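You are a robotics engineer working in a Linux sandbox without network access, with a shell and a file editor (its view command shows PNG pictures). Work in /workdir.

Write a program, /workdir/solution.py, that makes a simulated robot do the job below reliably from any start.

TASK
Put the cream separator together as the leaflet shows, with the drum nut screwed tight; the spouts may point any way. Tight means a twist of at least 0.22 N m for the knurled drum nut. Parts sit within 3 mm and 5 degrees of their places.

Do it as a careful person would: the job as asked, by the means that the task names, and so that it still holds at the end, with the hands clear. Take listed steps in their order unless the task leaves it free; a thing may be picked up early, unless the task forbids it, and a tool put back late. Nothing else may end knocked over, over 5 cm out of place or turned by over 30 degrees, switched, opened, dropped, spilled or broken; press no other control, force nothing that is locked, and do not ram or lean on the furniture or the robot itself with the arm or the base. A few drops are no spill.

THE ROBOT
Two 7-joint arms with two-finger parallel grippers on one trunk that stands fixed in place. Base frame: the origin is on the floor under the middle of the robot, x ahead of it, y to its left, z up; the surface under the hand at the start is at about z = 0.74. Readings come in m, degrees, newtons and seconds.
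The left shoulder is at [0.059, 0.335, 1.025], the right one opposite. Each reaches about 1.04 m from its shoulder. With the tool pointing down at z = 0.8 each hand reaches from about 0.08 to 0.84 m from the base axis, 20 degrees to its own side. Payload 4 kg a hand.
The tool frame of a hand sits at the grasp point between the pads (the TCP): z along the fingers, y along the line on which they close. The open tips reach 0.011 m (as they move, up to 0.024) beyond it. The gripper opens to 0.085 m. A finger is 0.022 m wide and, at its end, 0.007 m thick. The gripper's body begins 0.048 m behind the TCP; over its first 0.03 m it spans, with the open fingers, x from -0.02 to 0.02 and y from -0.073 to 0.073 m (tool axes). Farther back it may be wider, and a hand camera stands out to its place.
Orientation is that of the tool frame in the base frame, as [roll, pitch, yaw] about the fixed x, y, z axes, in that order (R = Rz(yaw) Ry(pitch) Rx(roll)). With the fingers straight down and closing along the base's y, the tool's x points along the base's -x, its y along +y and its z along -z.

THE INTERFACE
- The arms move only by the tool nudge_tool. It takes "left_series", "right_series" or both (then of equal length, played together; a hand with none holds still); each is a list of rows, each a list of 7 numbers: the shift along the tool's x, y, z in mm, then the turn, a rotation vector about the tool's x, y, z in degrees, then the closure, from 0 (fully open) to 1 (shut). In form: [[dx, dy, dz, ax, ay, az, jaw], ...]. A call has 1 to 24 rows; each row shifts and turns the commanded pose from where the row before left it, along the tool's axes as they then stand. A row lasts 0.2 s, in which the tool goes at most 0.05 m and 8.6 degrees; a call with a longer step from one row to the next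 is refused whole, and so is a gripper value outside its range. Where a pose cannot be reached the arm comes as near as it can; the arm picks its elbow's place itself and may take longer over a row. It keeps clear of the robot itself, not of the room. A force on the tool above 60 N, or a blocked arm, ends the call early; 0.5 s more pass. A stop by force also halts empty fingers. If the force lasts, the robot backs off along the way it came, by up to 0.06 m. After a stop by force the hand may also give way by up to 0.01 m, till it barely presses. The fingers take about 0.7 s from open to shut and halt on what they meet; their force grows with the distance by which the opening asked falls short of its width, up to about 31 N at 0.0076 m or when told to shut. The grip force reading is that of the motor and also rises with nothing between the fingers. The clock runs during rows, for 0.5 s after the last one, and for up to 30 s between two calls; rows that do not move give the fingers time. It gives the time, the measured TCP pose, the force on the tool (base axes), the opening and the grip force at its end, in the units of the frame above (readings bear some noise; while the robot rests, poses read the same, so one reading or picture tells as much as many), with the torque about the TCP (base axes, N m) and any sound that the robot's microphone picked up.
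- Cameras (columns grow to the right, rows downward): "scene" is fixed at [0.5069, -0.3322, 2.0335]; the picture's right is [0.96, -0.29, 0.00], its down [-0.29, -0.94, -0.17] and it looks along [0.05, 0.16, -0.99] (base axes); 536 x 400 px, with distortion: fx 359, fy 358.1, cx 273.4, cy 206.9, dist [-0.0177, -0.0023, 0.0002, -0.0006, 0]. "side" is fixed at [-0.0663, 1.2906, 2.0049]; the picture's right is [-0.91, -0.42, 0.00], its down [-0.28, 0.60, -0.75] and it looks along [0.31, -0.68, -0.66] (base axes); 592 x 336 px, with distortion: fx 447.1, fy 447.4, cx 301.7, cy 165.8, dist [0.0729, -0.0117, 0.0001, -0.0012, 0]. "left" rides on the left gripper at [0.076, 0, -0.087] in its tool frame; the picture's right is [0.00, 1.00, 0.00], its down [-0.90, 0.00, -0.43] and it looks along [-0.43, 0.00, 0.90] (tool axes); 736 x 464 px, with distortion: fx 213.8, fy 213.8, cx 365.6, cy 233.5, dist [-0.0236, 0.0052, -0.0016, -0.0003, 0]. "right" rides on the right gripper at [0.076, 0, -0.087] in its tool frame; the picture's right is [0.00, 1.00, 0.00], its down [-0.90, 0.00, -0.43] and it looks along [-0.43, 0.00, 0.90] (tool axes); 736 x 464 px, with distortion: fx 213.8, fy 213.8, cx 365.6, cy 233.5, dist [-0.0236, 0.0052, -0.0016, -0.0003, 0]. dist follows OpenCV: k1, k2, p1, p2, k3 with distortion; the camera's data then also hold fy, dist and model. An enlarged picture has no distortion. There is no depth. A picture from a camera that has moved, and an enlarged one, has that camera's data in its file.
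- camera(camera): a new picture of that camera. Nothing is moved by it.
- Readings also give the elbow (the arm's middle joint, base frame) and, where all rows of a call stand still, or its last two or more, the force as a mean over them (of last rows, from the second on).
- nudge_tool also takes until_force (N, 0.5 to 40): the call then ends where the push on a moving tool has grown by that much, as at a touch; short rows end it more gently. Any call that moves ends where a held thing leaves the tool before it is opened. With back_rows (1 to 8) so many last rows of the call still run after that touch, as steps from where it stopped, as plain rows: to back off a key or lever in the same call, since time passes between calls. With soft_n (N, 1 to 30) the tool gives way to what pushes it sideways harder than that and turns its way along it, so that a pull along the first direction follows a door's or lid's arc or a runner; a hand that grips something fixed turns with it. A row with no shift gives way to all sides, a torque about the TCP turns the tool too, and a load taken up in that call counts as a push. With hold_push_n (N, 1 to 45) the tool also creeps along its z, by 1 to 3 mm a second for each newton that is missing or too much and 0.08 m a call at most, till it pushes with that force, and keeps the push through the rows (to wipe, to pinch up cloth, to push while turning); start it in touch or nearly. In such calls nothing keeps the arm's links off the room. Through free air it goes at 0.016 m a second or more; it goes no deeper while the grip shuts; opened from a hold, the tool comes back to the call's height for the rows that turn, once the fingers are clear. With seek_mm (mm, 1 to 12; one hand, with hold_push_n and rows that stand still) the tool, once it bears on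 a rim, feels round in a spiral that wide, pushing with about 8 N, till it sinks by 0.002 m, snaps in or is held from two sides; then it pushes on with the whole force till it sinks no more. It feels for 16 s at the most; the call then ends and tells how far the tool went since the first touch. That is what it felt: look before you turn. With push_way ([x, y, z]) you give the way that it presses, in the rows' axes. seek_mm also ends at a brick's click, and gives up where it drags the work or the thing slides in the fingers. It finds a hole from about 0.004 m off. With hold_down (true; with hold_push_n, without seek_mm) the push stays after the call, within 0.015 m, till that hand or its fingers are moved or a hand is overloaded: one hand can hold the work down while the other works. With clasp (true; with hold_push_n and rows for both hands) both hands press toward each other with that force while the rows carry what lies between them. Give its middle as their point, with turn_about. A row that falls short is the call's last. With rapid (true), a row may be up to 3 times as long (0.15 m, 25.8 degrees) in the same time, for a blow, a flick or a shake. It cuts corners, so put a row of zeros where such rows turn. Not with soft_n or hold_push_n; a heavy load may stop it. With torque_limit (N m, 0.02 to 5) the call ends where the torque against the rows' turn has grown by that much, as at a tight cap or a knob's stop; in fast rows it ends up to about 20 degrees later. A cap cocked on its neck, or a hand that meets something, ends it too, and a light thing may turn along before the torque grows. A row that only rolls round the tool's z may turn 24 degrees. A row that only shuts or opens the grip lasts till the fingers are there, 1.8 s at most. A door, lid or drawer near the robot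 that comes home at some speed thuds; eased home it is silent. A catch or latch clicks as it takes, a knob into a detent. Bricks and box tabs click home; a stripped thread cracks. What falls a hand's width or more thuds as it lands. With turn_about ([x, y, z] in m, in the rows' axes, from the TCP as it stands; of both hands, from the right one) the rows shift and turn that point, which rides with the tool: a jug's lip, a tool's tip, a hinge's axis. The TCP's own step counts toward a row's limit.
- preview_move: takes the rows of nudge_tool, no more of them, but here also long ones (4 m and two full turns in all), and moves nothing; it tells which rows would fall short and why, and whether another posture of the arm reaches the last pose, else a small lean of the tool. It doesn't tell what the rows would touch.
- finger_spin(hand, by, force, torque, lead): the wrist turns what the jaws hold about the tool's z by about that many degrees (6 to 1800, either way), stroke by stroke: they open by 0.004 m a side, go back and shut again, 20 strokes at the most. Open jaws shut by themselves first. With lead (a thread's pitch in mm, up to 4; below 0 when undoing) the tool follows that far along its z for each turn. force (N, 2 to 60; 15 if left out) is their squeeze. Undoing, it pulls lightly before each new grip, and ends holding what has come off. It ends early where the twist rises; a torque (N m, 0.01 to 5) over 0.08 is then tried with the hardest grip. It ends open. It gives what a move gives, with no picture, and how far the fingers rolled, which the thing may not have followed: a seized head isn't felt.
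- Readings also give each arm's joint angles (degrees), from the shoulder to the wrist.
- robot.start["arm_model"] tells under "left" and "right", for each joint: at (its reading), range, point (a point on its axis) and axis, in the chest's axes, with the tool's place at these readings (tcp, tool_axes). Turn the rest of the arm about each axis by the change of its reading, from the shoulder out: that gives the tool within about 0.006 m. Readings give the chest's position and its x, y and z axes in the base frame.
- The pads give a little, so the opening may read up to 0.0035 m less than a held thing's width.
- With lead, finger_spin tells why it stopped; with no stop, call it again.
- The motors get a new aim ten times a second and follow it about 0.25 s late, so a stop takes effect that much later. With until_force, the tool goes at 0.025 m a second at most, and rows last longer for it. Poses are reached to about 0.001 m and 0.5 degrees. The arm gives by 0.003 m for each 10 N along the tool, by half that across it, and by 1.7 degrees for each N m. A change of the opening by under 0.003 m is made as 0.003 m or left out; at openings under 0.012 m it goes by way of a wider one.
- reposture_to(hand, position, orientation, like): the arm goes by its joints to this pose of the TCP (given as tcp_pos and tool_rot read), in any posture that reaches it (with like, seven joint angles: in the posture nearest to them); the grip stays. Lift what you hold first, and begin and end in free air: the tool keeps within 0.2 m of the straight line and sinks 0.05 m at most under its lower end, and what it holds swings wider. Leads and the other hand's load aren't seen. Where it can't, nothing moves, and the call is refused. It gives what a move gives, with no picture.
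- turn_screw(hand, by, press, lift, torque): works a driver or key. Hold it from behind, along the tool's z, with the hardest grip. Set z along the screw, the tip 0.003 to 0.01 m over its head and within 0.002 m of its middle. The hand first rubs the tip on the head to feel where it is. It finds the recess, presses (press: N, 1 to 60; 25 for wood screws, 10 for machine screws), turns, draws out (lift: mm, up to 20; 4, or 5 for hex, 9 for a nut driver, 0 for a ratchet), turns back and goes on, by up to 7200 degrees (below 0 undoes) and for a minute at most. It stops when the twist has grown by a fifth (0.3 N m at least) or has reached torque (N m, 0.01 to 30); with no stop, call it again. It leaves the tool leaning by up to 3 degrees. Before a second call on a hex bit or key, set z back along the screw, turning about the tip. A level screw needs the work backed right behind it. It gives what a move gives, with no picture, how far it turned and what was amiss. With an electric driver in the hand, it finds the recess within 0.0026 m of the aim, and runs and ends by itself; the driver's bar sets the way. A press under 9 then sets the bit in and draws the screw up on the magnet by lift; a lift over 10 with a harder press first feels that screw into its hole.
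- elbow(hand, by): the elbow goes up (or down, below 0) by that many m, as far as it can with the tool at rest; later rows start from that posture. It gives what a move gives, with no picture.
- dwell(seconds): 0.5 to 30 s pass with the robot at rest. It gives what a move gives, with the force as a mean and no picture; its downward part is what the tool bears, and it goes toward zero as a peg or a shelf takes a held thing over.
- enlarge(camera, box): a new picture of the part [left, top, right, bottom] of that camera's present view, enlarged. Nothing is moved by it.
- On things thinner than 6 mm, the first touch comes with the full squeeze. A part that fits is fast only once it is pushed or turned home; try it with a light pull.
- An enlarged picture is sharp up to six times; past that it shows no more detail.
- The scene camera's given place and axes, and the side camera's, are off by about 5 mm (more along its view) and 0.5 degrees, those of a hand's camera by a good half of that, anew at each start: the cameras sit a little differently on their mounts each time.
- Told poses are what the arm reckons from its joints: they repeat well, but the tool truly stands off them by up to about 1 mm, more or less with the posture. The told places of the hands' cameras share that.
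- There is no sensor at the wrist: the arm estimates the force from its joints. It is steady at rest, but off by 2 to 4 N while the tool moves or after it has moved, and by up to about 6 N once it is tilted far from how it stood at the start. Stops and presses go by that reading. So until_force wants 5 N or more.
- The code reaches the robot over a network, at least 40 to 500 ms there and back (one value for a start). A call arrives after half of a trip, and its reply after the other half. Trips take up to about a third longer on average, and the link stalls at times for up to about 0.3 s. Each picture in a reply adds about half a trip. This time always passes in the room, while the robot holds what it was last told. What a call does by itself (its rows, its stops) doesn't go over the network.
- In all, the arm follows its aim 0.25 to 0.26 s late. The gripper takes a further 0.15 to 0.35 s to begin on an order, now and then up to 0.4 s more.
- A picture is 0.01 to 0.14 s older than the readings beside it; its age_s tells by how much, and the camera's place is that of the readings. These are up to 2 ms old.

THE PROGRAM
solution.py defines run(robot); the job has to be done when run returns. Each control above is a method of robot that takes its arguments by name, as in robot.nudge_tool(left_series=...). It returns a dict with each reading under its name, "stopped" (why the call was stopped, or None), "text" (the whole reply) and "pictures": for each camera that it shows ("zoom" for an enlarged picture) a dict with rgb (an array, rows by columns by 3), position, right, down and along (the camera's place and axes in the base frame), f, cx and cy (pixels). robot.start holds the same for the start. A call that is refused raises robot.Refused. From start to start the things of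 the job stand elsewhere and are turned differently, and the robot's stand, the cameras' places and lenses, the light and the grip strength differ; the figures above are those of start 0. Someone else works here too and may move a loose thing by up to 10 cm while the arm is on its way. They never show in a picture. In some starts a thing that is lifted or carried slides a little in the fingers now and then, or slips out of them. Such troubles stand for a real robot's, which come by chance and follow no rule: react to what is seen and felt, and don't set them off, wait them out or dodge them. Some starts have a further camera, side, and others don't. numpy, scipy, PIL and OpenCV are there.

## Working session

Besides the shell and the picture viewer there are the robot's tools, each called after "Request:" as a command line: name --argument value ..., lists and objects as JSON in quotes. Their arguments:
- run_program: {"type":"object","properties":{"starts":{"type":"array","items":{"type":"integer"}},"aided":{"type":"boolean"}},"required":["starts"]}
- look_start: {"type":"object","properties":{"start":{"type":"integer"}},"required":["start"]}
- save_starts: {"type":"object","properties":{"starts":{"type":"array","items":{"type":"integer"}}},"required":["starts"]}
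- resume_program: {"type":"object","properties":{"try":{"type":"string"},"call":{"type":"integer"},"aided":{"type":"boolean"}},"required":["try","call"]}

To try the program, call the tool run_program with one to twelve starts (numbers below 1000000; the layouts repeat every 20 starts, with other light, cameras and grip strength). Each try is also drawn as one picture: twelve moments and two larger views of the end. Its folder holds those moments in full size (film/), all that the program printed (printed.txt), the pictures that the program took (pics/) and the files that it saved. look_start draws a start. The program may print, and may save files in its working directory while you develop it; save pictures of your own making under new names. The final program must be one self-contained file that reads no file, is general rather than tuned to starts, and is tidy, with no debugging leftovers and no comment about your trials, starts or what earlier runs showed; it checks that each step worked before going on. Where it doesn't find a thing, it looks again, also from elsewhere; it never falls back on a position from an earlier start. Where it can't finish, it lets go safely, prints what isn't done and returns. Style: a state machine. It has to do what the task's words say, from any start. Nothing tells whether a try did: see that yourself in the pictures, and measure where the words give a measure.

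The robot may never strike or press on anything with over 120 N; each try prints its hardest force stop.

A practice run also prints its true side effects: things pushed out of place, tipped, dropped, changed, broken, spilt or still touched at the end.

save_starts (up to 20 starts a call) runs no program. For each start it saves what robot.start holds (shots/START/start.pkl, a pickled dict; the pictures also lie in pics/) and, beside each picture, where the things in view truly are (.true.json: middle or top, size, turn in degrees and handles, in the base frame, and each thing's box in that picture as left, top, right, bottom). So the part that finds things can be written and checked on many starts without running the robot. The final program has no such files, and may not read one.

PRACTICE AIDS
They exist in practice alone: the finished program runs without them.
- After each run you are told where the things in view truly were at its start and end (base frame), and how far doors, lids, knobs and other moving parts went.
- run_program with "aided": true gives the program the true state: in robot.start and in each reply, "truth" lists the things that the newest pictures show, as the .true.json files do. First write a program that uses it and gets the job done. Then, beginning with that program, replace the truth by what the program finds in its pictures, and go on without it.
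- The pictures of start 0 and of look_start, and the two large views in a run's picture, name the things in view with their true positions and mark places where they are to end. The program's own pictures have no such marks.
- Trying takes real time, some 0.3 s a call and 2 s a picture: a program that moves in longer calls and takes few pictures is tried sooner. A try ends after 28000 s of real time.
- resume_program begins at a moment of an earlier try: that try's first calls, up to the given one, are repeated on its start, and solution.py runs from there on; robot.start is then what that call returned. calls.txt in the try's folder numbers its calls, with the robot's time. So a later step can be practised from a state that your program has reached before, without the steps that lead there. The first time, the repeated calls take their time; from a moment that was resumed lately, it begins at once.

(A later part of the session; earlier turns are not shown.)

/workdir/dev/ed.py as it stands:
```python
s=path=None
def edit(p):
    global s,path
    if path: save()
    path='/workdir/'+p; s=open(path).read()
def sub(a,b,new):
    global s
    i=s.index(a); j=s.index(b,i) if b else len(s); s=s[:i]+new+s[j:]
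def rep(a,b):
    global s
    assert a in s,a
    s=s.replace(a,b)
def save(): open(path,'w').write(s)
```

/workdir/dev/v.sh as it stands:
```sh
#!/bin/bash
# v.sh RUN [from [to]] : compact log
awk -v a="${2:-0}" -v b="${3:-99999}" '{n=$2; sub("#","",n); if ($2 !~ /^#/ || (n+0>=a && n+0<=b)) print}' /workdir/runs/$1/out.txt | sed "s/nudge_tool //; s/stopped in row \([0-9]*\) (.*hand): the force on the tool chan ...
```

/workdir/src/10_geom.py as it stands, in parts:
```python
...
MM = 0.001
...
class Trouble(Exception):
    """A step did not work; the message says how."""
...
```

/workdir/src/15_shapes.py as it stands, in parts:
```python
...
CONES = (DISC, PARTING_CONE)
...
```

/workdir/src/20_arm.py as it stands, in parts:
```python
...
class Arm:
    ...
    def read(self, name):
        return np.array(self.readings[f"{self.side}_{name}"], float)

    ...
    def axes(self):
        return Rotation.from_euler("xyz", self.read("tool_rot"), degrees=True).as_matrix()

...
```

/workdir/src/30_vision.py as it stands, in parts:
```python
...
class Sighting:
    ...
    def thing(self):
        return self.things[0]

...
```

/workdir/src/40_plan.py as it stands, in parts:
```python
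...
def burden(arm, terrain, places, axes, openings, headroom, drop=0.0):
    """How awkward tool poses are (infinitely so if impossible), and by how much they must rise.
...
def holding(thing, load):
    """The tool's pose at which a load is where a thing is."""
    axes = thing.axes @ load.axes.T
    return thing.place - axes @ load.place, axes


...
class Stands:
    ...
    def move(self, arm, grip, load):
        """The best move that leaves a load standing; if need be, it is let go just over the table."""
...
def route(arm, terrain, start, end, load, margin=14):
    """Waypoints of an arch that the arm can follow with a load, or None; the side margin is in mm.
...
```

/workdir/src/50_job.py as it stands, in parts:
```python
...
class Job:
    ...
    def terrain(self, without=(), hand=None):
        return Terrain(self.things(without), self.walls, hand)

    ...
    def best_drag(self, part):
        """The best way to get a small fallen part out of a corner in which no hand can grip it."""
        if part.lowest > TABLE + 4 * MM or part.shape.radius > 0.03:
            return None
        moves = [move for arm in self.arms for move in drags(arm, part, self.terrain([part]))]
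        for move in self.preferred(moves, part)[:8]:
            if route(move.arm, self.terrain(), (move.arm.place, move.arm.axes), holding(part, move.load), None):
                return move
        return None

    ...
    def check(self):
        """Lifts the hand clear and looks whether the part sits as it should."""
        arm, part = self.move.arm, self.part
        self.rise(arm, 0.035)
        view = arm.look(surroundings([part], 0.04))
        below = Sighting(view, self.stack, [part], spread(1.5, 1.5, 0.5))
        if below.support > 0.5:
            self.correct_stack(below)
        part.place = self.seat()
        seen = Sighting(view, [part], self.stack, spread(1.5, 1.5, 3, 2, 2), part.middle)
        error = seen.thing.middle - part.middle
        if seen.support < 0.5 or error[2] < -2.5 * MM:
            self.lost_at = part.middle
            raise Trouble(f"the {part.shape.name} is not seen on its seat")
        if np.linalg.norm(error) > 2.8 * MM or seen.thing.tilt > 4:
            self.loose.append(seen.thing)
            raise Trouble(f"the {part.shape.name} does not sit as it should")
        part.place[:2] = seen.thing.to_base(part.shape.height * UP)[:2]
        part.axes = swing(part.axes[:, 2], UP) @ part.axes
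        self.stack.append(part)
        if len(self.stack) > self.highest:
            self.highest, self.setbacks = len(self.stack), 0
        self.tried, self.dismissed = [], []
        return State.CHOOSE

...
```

```bash
cd /workdir && grep -n "STEPS" -A8 src/15_shapes.py | head -30; sed -n 280,292p src/40_plan.py; bash dev/v.sh 070_start198 655 690 | cut -c1-220
```

```text
166:STEPS = [(MOTOR, 0), (DRUM_BASE, 90), (DISTRIBUTOR, 101.5), *[(DISC, 104 + 3.85 * k) for k in range(8)],
167-         (PARTING_CONE, 134.8), (HOOD, 101.3), (NUT, 169.1), (SKIM_SPOUT, 106), (CREAM_SPOUT, 131.8),
168-         (CHAMBER, 158), (FLOAT, 194), (BOWL, 220), (TAP, 227.7)]
169:ORDER = [shape for shape, _ in STEPS]
170-
171-
172-class Thing:
173-    """A shape at a place; `axes` turns the shape's own axes into the base frame."""
174-
175-    def __init__(self, shape, place, axes=None):
176-        self.shape, self.place = shape, np.array(place, float)
177-        self.axes = np.eye(3) if axes is None else axes
    cramped = sum(terrain.lack(points + ways[:, -1:], beside, 0) > 2 * MM for beside in (8, 14, 30, 45))
    cramped = cramped + 4 * (lack.max(axis=1) > np.maximum(lack[:, 0], 2 * MM))
    cramped = cramped + 3 * np.linalg.norm(part.middle + ways[:, -1] - MIDDLE, axis=1)
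    for best, share in product(np.argsort(cramped)[:3], (0.5, 0.2, 1.08) if part.shape is TAP else (0.5,)):
        tips = part.to_base(share * part.shape.height * UP)
        tips[2] = points[np.linalg.norm((points - tips)[:, :2], axis=1) < 0.016, 2].max(initial=TABLE)
        places = tips - tip_reach(0.0) * axes[..., 2]
        cost = np.max([burden(arm, terrain, places + shift, axes, (0.0, 0.0), 0.06)[0] for shift in ways[best]],
                      axis=0) + 2 * (1 + axes[:, 2, 2]) + cramped[best]
        yield Move(cost.min(), arm, FINGERTIPS, part.seen_from(places[cost.argmin()], axes[cost.argmin()]),
                   spot=Thing(part.shape, part.place + ways[best, -1], part.axes))


1678.3 #655 . r n=24 p=[731.6 -205.5 1014.7] f=[0.1 -0.3 1.7] w=8.9 j=[13 42 6 52 -5 69 -31] 
1683.2 #656 . r n=20 p=[668. -308.2 782.3] f=[-0.4 0.4 1.3] w=8.9 j=[10 56 17 69 -16 57 -67] 
1683.2 #657 see tap 1 sup 0.88 n 43 [0.71 0.3 -1.89 -0.09 0.18 0.27]
1686.3 #658 . r n=9 U8 p=[669.1 -307. 766.4] f=[-0.4 -0.6 5.9] w=8.9 j=[10 57 16 69 -17 56 -66] 
1688.2 #659 . r n=1 p=[669. -306.9 766.3] f=[0.3 -0.1 1.3] w=22.3 j=[10 57 16 69 -17 56 -66] 
1689.4 #660 . r n=2 p=[668.6 -306.6 798.9] f=[0.8 -1. 1.6] w=22.3 j=[10 54 17 68 -16 60 -67] 
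1689.4 #660 == CHOOSE 18 
1689.4 #660 == TAKE 18 bowl at [822.64 -510. 740.] tilt 0 right cost 0.49 lean 20 take -30 w5 h89 put -5
1696.7 #661 . r n=17 p=[771.5 -595.5 878.7] f=[0.7 -1.4 2.3] w=25.2 j=[-16 57 9 48 -5 55 -9] 
1696.7 #662 see bowl 1 sup 0.95 n 142 [-0. 0.29 0.15 0. 0. 0.]
1700.9 #663 . r n=5 U8 p=[771.4 -595.9 837.3] f=[1.1 -1.9 2.4] w=25.2 j=[-16 59 8 51 -5 50 -9] 
1700.9 #664 see bowl 1 sup 0.87 n 114 [-0.21 0.1 0.18 0. 0. 0.]
1703.2 #665 . r n=1 p=[771.3 -594.6 834.5] f=[1.1 -1.3 2.] w=25.2 j=[-16 59 8 53 -5 48 -8] 
1704.8 #666 . r n=1 p=[772.9 -593.5 838.5] f=[1.2 -1.5 5.2] w=2.9 j=[-17 59 8 53 -5 48 -8] 
1704.8 #666 == LIFT 18 
1707.2 #667 . r n=4 p=[772.4 -594.6 847.9] f=[0.5 -1.7 0.5] w=2.4 j=[-16 58 9 52 -4 50 -8] 
1707.2 #667 == CARRY 18 
1721.6 #668 . r n=24 p=[654.8 -231. 1052.8] f=[0.6 -1. -1.5] w=2.4 j=[-14 27 -12 82 -30 53 -24] 
1725.8 #669 . r n=13 p=[769.2 -139.9 1082.8] f=[1.2 -0.8 -0.7] w=2.4 j=[18 52 -1 21 8 88 -22] 
1725.8 #670 see bowl 1 sup 0.90 n 119 [-2.16 2.58 9.51 -4.63 5.18 -0.88]
1725.8 #671 see float 18 sup 0.80 n 73 [-0.26 0.46 -0.09 0. 0. 0.]
1725.8 #671 == RECOVER 18 
1725.8 #671 TROUBLE 2 the right arm has no clear way
1725.8 #672 see bowl 1 sup 0.90 n 119 [-0.06 0.01 0.23 0.08 0. 0.02]
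1740.1 #673 . r n=4 p=[767.6 -139.6 1111.2] f=[0.2 -1.7 -0.1] w=2.4 j=[18 58 1 2 7 100 -21] 
1740.1 #673 == LIFT 18 
1742.2 #674 . r n=4 p=[767. -139.8 1114.3] f=[0.8 -1.6 -0.2] w=2.4 j=[18 57 3 4 5 100 -21] 
1742.2 #674 == CARRY 18 
1744.3 #675 . r n=6 p=[755. -234.4 1103.8] f=[0.6 -1.5 -1.] w=2.4 j=[7 49 -1 23 0 92 -14] 
1744.3 #675 == FIT 18 
1744.3 #676 see bowl 1 sup 0.86 n 113 [0.06 0.11 -0.28 -0.06 0.05 -0.06]
1747.1 #677 . r n=4 U8 p=[756. -236.2 1075.9] f=[0.7 -1.1 -1.4] w=2.4 j=[6 48 -2 30 0 87 -13] 
1747.1 #678 see bowl 1 sup 0.91 n 120 [0.04 -0.03 -0.1 -0.06 -0.04 0.01]
1750.3 #679 . r n=9 U8 p=[755.2 -236.4 1064.7] f=[0.6 -1.1 5.6] w=2.4 j=[6 46 -2 35 0 82 -13] 
1752.2 #680 . r n=1 p=[755. -236.4 1064.8] f=[0.8 -0.9 2.3] w=14.9 j=[6 46 -2 35 0 82 -13] 
1752.2 #680 == CHECK 18 
1754.1 #681 . r n=2 p=[755. -236.1 1095.] f=[1.6 -0.4 1.6] w=14.9 j=[7 48 -2 26 0 90 -13] 
1754.1 #682 see float 18 sup 0.00 n 0 [0. 0. 0. 0. 0. 0.]
1754.1 #682 see bowl 1 sup 0.91 n 136 [0.5 0.77 -0.01 -0.52 0.35 0.]
1754.1 #682 == CHOOSE 19 
1754.1 #682 == TAKE 19 tap at [644.37 -221.65 752.92] tilt 93 right cost 2.40 lean 45 take 105 w42 h112 put 155
1765.0 #683 . r n=24 p=[301.7 -457.6 935.6] f=[1.3 1.6 1.3] w=60.0 j=[-19 27 -6 104 13 81 58] 
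1770.2 #684 . r n=20 p=[675.1 -337.6 796.1] f=[-0.8 1.3 -0.2] w=60.0 j=[-25 80 -32 31 -7 94 118] 
1770.2 #685 see tap 1 sup 0.89 n 128 [1.46 -0.48 0.79 0. 0. -0.14]
1773.3 #686 . r n=5 U8 p=[678.1 -338.3 765.4] f=[0.6 0.1 0.1] w=60.0 j=[-25 83 -32 30 -7 93 120] 
1773.3 #687 see tap 1 sup 0.82 n 125 [0.29 0.29 1.01 0. 0. 0.04]
1775.7 #688 . r n=1 p=[678.5 -338.3 765.8] f=[0.3 0.4 3.2] w=43.9 j=[-25 83 -32 29 -7 93 120] 
1775.7 #688 == LIFT 19 
1777.5 #689 . r n=4 p=[678. -339.1 777.2] f=[0.3 0.9 -1.3] w=43.9 j=[-25 82 -32 30 -7 93 119] 
1777.5 #689 == CARRY 19 
1783.4 #690 . r n=24 p=[610.7 -355. 965.4] f=[0.7 -2.1 3.5] w=43.9 j=[7 39 -18 81 50 76 108] 
```

```bash
cd /workdir && grep -n "^def route" -A62 src/40_plan.py; grep -n "^def tap_moves" -A62 src/40_plan.py
```

```text
448:def route(arm, terrain, start, end, load, margin=14):
449-    """Waypoints of an arch that the arm can follow with a load, or None; the side margin is in mm.
450-
451-    An arch is preferred that does not take the load out toward the table's front edge.
452-    """
453-    points = arm.body(load)
454-    ends = min(arm.ease(*start), arm.ease(*end))
455-    random, best, least = np.random.default_rng(0), (-np.inf, np.zeros(4), None), min(-0.05, ends - 0.1)
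456-    for number in range(90):
457-        bulge = random.normal(size=4) * [0.1, 0.14, 25, 20] * min(number, 1)
458-        bulge = bulge if number < 45 else best[1] + bulge / 3
459-        places, turns = arch(arm, terrain, points, start, end, bulge, margin)
460-        ease = arm.ease(places, turns).min() - terrain.barred(posed(points, places[1:-1], turns[1:-1])).any()
461-        if load and ease > least:
462-            ahead = (places + turns @ load.middle)[:, 0]
463-            stray = max(min(ahead[0], ahead[-1], 0.4) - 0.015 - ahead.min(), 0)
464-            ease = least + (ease - least) / (1 + 100 * stray)
465-        best = max(best, (ease, bulge, list(zip(places, turns))), key=lambda option: option[0])
466-        if ease > min(0.3, ends - 0.1):
467-            break
468-    return best[2] if best[0] > least else None
377:def tap_moves(arms, tap, goal, terrains):
378-    """Moves that stand the tap in its socket, or else first lay it down where that can be done.
379-
380-    The first terrain is the present one, the second the one in which the bowl is on.
381-    """
382-    middles = np.mgrid[0.42:0.74:0.04, -0.48:0.4:0.04].reshape(2, -1).T
383-    spots = [lying_tap(middle, heading) for middle in middles for heading in range(-120, 121, 15)]
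384-    lack = terrains[0].lack(np.array([spot.to_base(TAP.probe) for spot in spots]), 30, 0)
385-    taps = [tap] + [spot for spot, rise in zip(spots, lack) if rise < 2 * MM]
386-    places, turns = np.array([t.place for t in taps]), np.array([t.axes for t in taps])
387-
388-    def costs(arm, terrain, grip, load, which=slice(None)):
389-        axes = turns[which] @ load.axes.T
390-        return burden(arm, terrain, places[which] - axes @ load.place, axes, (grip.opening,) * 2, 0.06)[0]
391-
392-    onward, grip = np.full(len(taps), np.inf), GRIPS[TAP]
393-    for arm, lean in product(arms, (45, 50, 55)):
394-        load, axes = tap_load(grip, 0, lean), attitude(HEADINGS, lean - 93)
395-        put = seat_burden(arm, load, axes, goal, terrains[1], goal[2] + 0.11)
396-        total = costs(arm, terrains[1], grip, load) + put.min()
397-        onward = np.minimum(onward, total)
398-        yield Move(total[0], arm, grip, load, axes[put.argmin()])
399-    onward += np.linalg.norm(places - tap.place, axis=1)
400-    good = 1 + np.argsort(onward[1:])[:300]
401-    for arm, grip, heading, lean in product(arms, STEM_GRIPS, (0, 180), range(-24, 49, 12)):
402-        load = tap_load(grip, heading, lean)
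403-        take = costs(arm, terrains[0], grip, load, [0])[0]
404-        if len(good) and np.isfinite(take):
405-            total = take + costs(arm, terrains[0], grip, load, good) + onward[good] + abs(lean) / 50
406-            yield Move(total.min() + 1.5, arm, grip, load, spot=taps[good[total.argmin()]])
407-
408-
409-def arch(arm, terrain, points, start, end, bulge, margin):
410-    """Tool poses from over one pose to over another, as low as keeps the hand's points clear.
411-
412-    The wrist's angles change evenly on the way, so that it meets none of their limits.
413-    `bulge` takes the wrist aside (x, y) and bends it (twist, bend) in the middle of the way.
414-    """
415-    def need(places, turns):
416-        return places[:, 2] + np.maximum(terrain.lack(posed(points, places, turns), margin, 14),
417-                                         terrain.lack(arm.forearm(places, turns), 45, 65))
418-
419-    def rises(places, turns):
420-        needs, between = need(places, turns), (places[1:] + places[:-1]) / 2
421-        steps = np.max([needs[:-1], needs[1:], need(between, turns[1:]), need(between, turns[:-1])], axis=0)
422-        needs = np.max([np.r_[steps, 0], np.r_[0, steps], places[:, 2]], axis=0)
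423-        needs = np.minimum(np.maximum.accumulate(needs), np.maximum.accumulate(needs[::-1])[::-1])
424-        return (needs - places[:, 2])[:, None] * UP
425-
426-    ends, end_axes = np.array([start[0], end[0]]), np.array([start[1], end[1]])
427-    wrists, *angles = arm.posture(ends, end_axes)
428-    length = max(np.linalg.norm(wrists[1] - wrists[0]), np.linalg.norm(ends[1] - ends[0]))
429-    count = int((length + 2 * np.linalg.norm(bulge[:2])) / 0.04
430-                + (abs(np.diff(angles)).max() + 2 * np.linalg.norm(bulge[2:])) / 12) + 2
431-    hump = np.sin(np.linspace(0, np.pi, count))[:, None]
432-    wrists = np.linspace(*wrists, count) + hump * [*bulge[:2], 0]
433-    out = (wrists - arm.shoulder) * [1, 1, 0]
434-    radii = np.linalg.norm(out, axis=1, keepdims=True)
435-    wrists += unit(out) * np.maximum(min(radii[0, 0], radii[-1, 0], 0.3) - radii, 0)
436-    for _ in range(3):
437-        angles = np.transpose(arm.posture(wrists[[0, -1]] + WRIST_TO_TCP * end_axes[..., 2], end_axes)[1:])
438-        places, turns = arm.poses(wrists, np.linspace(*angles, count) + hump * [*bulge[2:], 0])
439-        rise = rises(places, turns)
```

```bash
cd /workdir && cat > /tmp/e.py <<'E'
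exec(open('dev/ed.py').read())
edit('src/50_job.py')
rep('''        if seen.support < 0.5 or error[2] < -2.5 * MM:
            self.lost_at = part.middle
            raise Trouble(f"the {part.shape.name} is not seen on its seat")
        if np.linalg.norm(error) > 2.8 * MM or seen.thing.tilt > 4:
''','''        # No part sinks under its seat, but a cone that seems to is the one before it.
        if seen.support < 0.5 or error[2] < (-2.5 if part.shape in CONES else -5.0) * MM:
            self.lost_at = part.middle
            raise Trouble(f"the {part.shape.name} is not seen on its seat")
        if np.linalg.norm([*error[:2], max(error[2], 0)]) > 2.8 * MM or seen.thing.tilt > 4:
''')
rep('''            if route(move.arm, self.terrain(), (move.arm.place, move.arm.axes), holding(part, move.load), None):
                return move
''','''            arm = move.arm
            if route(arm, self.terrain(), (arm.place, arm.axes), holding(part, move.load), None):
                return move
''')
edit('src/40_plan.py')
rep('''        cost = np.max([burden(arm, terrain, places + shift, axes, (0.0, 0.0), 0.06)[0] for shift in ways[best]],
                      axis=0) + 2 * (1 + axes[:, 2, 2]) + cramped[best]
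''','''        costs = [burden(arm, terrain, places + shift, axes, (0.0, 0.0), 0.06)[0] for shift in ways[best]]
        cost = np.max(costs, axis=0) + 2 * (1 + axes[:, 2, 2]) + cramped[best]
''')
save()
E
python3 /tmp/e.py; awk 'length>111{print FILENAME": "FNR": "$0}' src/*.py; cat dev/build.py; python3 dev/build.py resume=runs/070_start198:215 "stop=len(j.stack)>=13"; cat src/10_geom.py | head -80
```

```text
"""build.py [final] [resume=RUNDIR:CALL] [stop=EXPR] [extra=FILE]"""
import sys,glob,pickle,base64
src=''.join(open(f).read() for f in sorted(glob.glob('/workdir/src/[0-8]*.py')))
opt=dict(a.split('=',1) if '=' in a else (a,1) for a in sys.argv[1:])
if 'final' not in opt:
    h=open('/workdir/dev/hooks.py').read(); ex=''
    if 'stop' in opt: ex+='STOP = lambda j, name: %s\n'%opt['stop']
    if 'resume' in opt:
        d,c=opt['resume'].split(':'); S=pickle.load(open(d+'/log.pkl','rb'))['snaps']
        sn=[s for s in S if s[1]['calls']==int(c)][0]; print('resume in',sn[0],len(sn[1]['stack']))
        ex+='RESUME = %r\n'%base64.b64encode(pickle.dumps(sn))
    if 'extra' in opt: ex+=open(opt['extra']).read()
    src+=h.replace('#EXTRA',ex)
compile(src,'solution.py','exec'); open('/workdir/solution.py','w').write(src); print(len(src.split('\n')),'lines')
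resume in CHECK 12
2515 lines
"""Puts the cream separator together as its leaflet shows.

The hand cameras find every part by fitting its known circular edges. Each part is taken
with the hand, heading and lean that reach both it and the separator, is measured again in
the fingers, is lowered by touch, and is checked on its seat before the next one follows.
Lengths are in metres unless a table says millimetres; angles are in degrees.
"""
from contextlib import suppress
from copy import copy
from enum import Enum, auto
from functools import lru_cache
from itertools import islice, product

import cv2
import numpy as np
from scipy.spatial import KDTree
from scipy.spatial.transform import Rotation

MM = 0.001
TABLE = 0.74
UP = np.array([0.0, 0.0, 1.0])
HANDS = ("left", "right")


class Trouble(Exception):
    """A step did not work; the message says how."""


# ---------------------------------------------------------------- rotations

def turn(vector):
    """Rotation matrix of a rotation vector given in degrees."""
    return Rotation.from_rotvec(np.radians(vector)).as_matrix()


def turn_vector(matrix):
    return np.degrees(Rotation.from_matrix(matrix).as_rotvec())


def unit(v):
    return v / np.maximum(np.linalg.norm(v, axis=-1, keepdims=True), 1e-12)


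def level(heading):
    """Horizontal unit vector(s) that point to a heading."""
    a = np.radians(heading)
    return np.stack([np.cos(a), np.sin(a), np.zeros_like(a)], axis=-1)


def heading_of(v):
    return np.degrees(np.arctan2(v[..., 1], v[..., 0]))


def wrap(angle):
    return (angle + 180.0) % 360.0 - 180.0


def attitude(heading, lean):
    """Tool axes with the camera side to `heading` and the fingers leaning that way."""
    heading, lean = np.broadcast_arrays(np.asarray(heading, float), np.radians(lean))
    out, lean = level(heading), lean[..., None]
    x = out * np.cos(lean) + UP * np.sin(lean)
    z = out * np.sin(lean) - UP * np.cos(lean)
    return np.stack([x, np.cross(z, x), z], axis=-1)


def tool_heading(axes):
    return heading_of(axes[..., 1]) + 90.0


def swing(start, end):
    """The shortest rotation that takes one unit vector to another."""
    axis = np.cross(start, end)
    return turn(unit(axis) * np.degrees(np.arctan2(np.linalg.norm(axis), start @ end)))


def corner(a, b, opposite):
    """The angle between two sides of a triangle."""
    return np.degrees(np.arccos(np.clip((a ** 2 + b ** 2 - opposite ** 2) / (2 * a * b), -1, 1)))
```

Request:
resume_program --try "070_start198" --call 215

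```text
start 198: the program ran to its end; ended at 500 s after 2 calls; force stops 0; side effects: none; picture: runs/071_start198/film.png
truly, at the start (base frame, m): separator motor base middle [0.768, -0.138, 0.796], turned 19.0 degrees; drum base middle [0.353, 0.019, 0.787], turned -102.0 degrees; brass distributor middle [0.36, -0.163, 0.768], turned 126.0 degrees; cone disc middle [0.373, 0.348, 0.771], turned -100.0 degrees; cone disc middle [0.357, 0.261, 0.771], turned -100.0 degrees; cone disc middle [0.342, 0.175, 0.771], turned -100.0 degrees; cone disc middle [0.459, 0.332, 0.771], turned -100.0 degrees; cone disc middle [0.444, 0.246, 0.771], turned -100.0 degrees; cone disc middle [0.428, 0.159, 0.771], turned -100.0 degrees; cone disc middle [0.546, 0.317, 0.771], turned -100.0 degrees; cone disc middle [0.53, 0.23, 0.771], turned -100.0 degrees; blue parting cone middle [0.515, 0.143, 0.776], turned -100.0 degrees; drum hood middle [0.516, -0.192, 0.774], turned 6.0 degrees; white skim spout middle [0.377, -0.474, 0.756], turned -2.0 degrees; yellow cream spout middle [0.592, -0.356, 0.756], turned 88.0 degrees; float chamber middle [0.547, -0.52, 0.774], turned -102.0 degrees
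truly, at the end (base frame, m): separator motor base middle [0.768, -0.138, 0.796], turned 19.0 degrees; drum base middle [0.768, -0.138, 0.876], turned -71.0 degrees; brass distributor middle [0.768, -0.138, 0.869], turned 162.0 degrees; cone disc middle [0.769, -0.138, 0.879], turned -113.0 degrees; cone disc middle [0.768, -0.138, 0.875], turned -110.0 degrees; cone disc middle [0.769, -0.137, 0.867], turned -89.0 degrees; cone disc middle [0.769, -0.137, 0.871], turned -100.0 degrees; cone disc middle [0.768, -0.137, 0.86], turned -111.0 degrees; cone disc middle [0.768, -0.138, 0.856], turned -79.0 degrees; cone disc middle [0.768, -0.138, 0.864], turned -97.0 degrees; cone disc middle [0.768, -0.138, 0.852], turned -111.0 degrees; blue parting cone middle [0.769, -0.137, 0.888], turned -95.0 degrees; drum hood middle [0.768, -0.137, 0.875], turned 56.0 degrees; white skim spout middle [0.377, -0.474, 0.756], turned -2.0 degrees; yellow cream spout middle [0.592, -0.356, 0.756], turned 88.0 degrees; float chamber middle [0.547, -0.52, 0.774], turned -102.0 degrees
stack 13
```

```bash
cd /workdir && rm -rf backup/src_l && cp -r src backup/src_l && python3 dev/build.py final && cp solution.py backup/final_l.py && grep -n "print\|open(" solution.py; python3 -m pyflakes solution.py 2>&1 | head
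```

```text
2409 lines
2403:            print(f"Not put together: {', '.join(names)}. Last trouble: {self.trouble}.")
python3.13: No module named pyflakes
```

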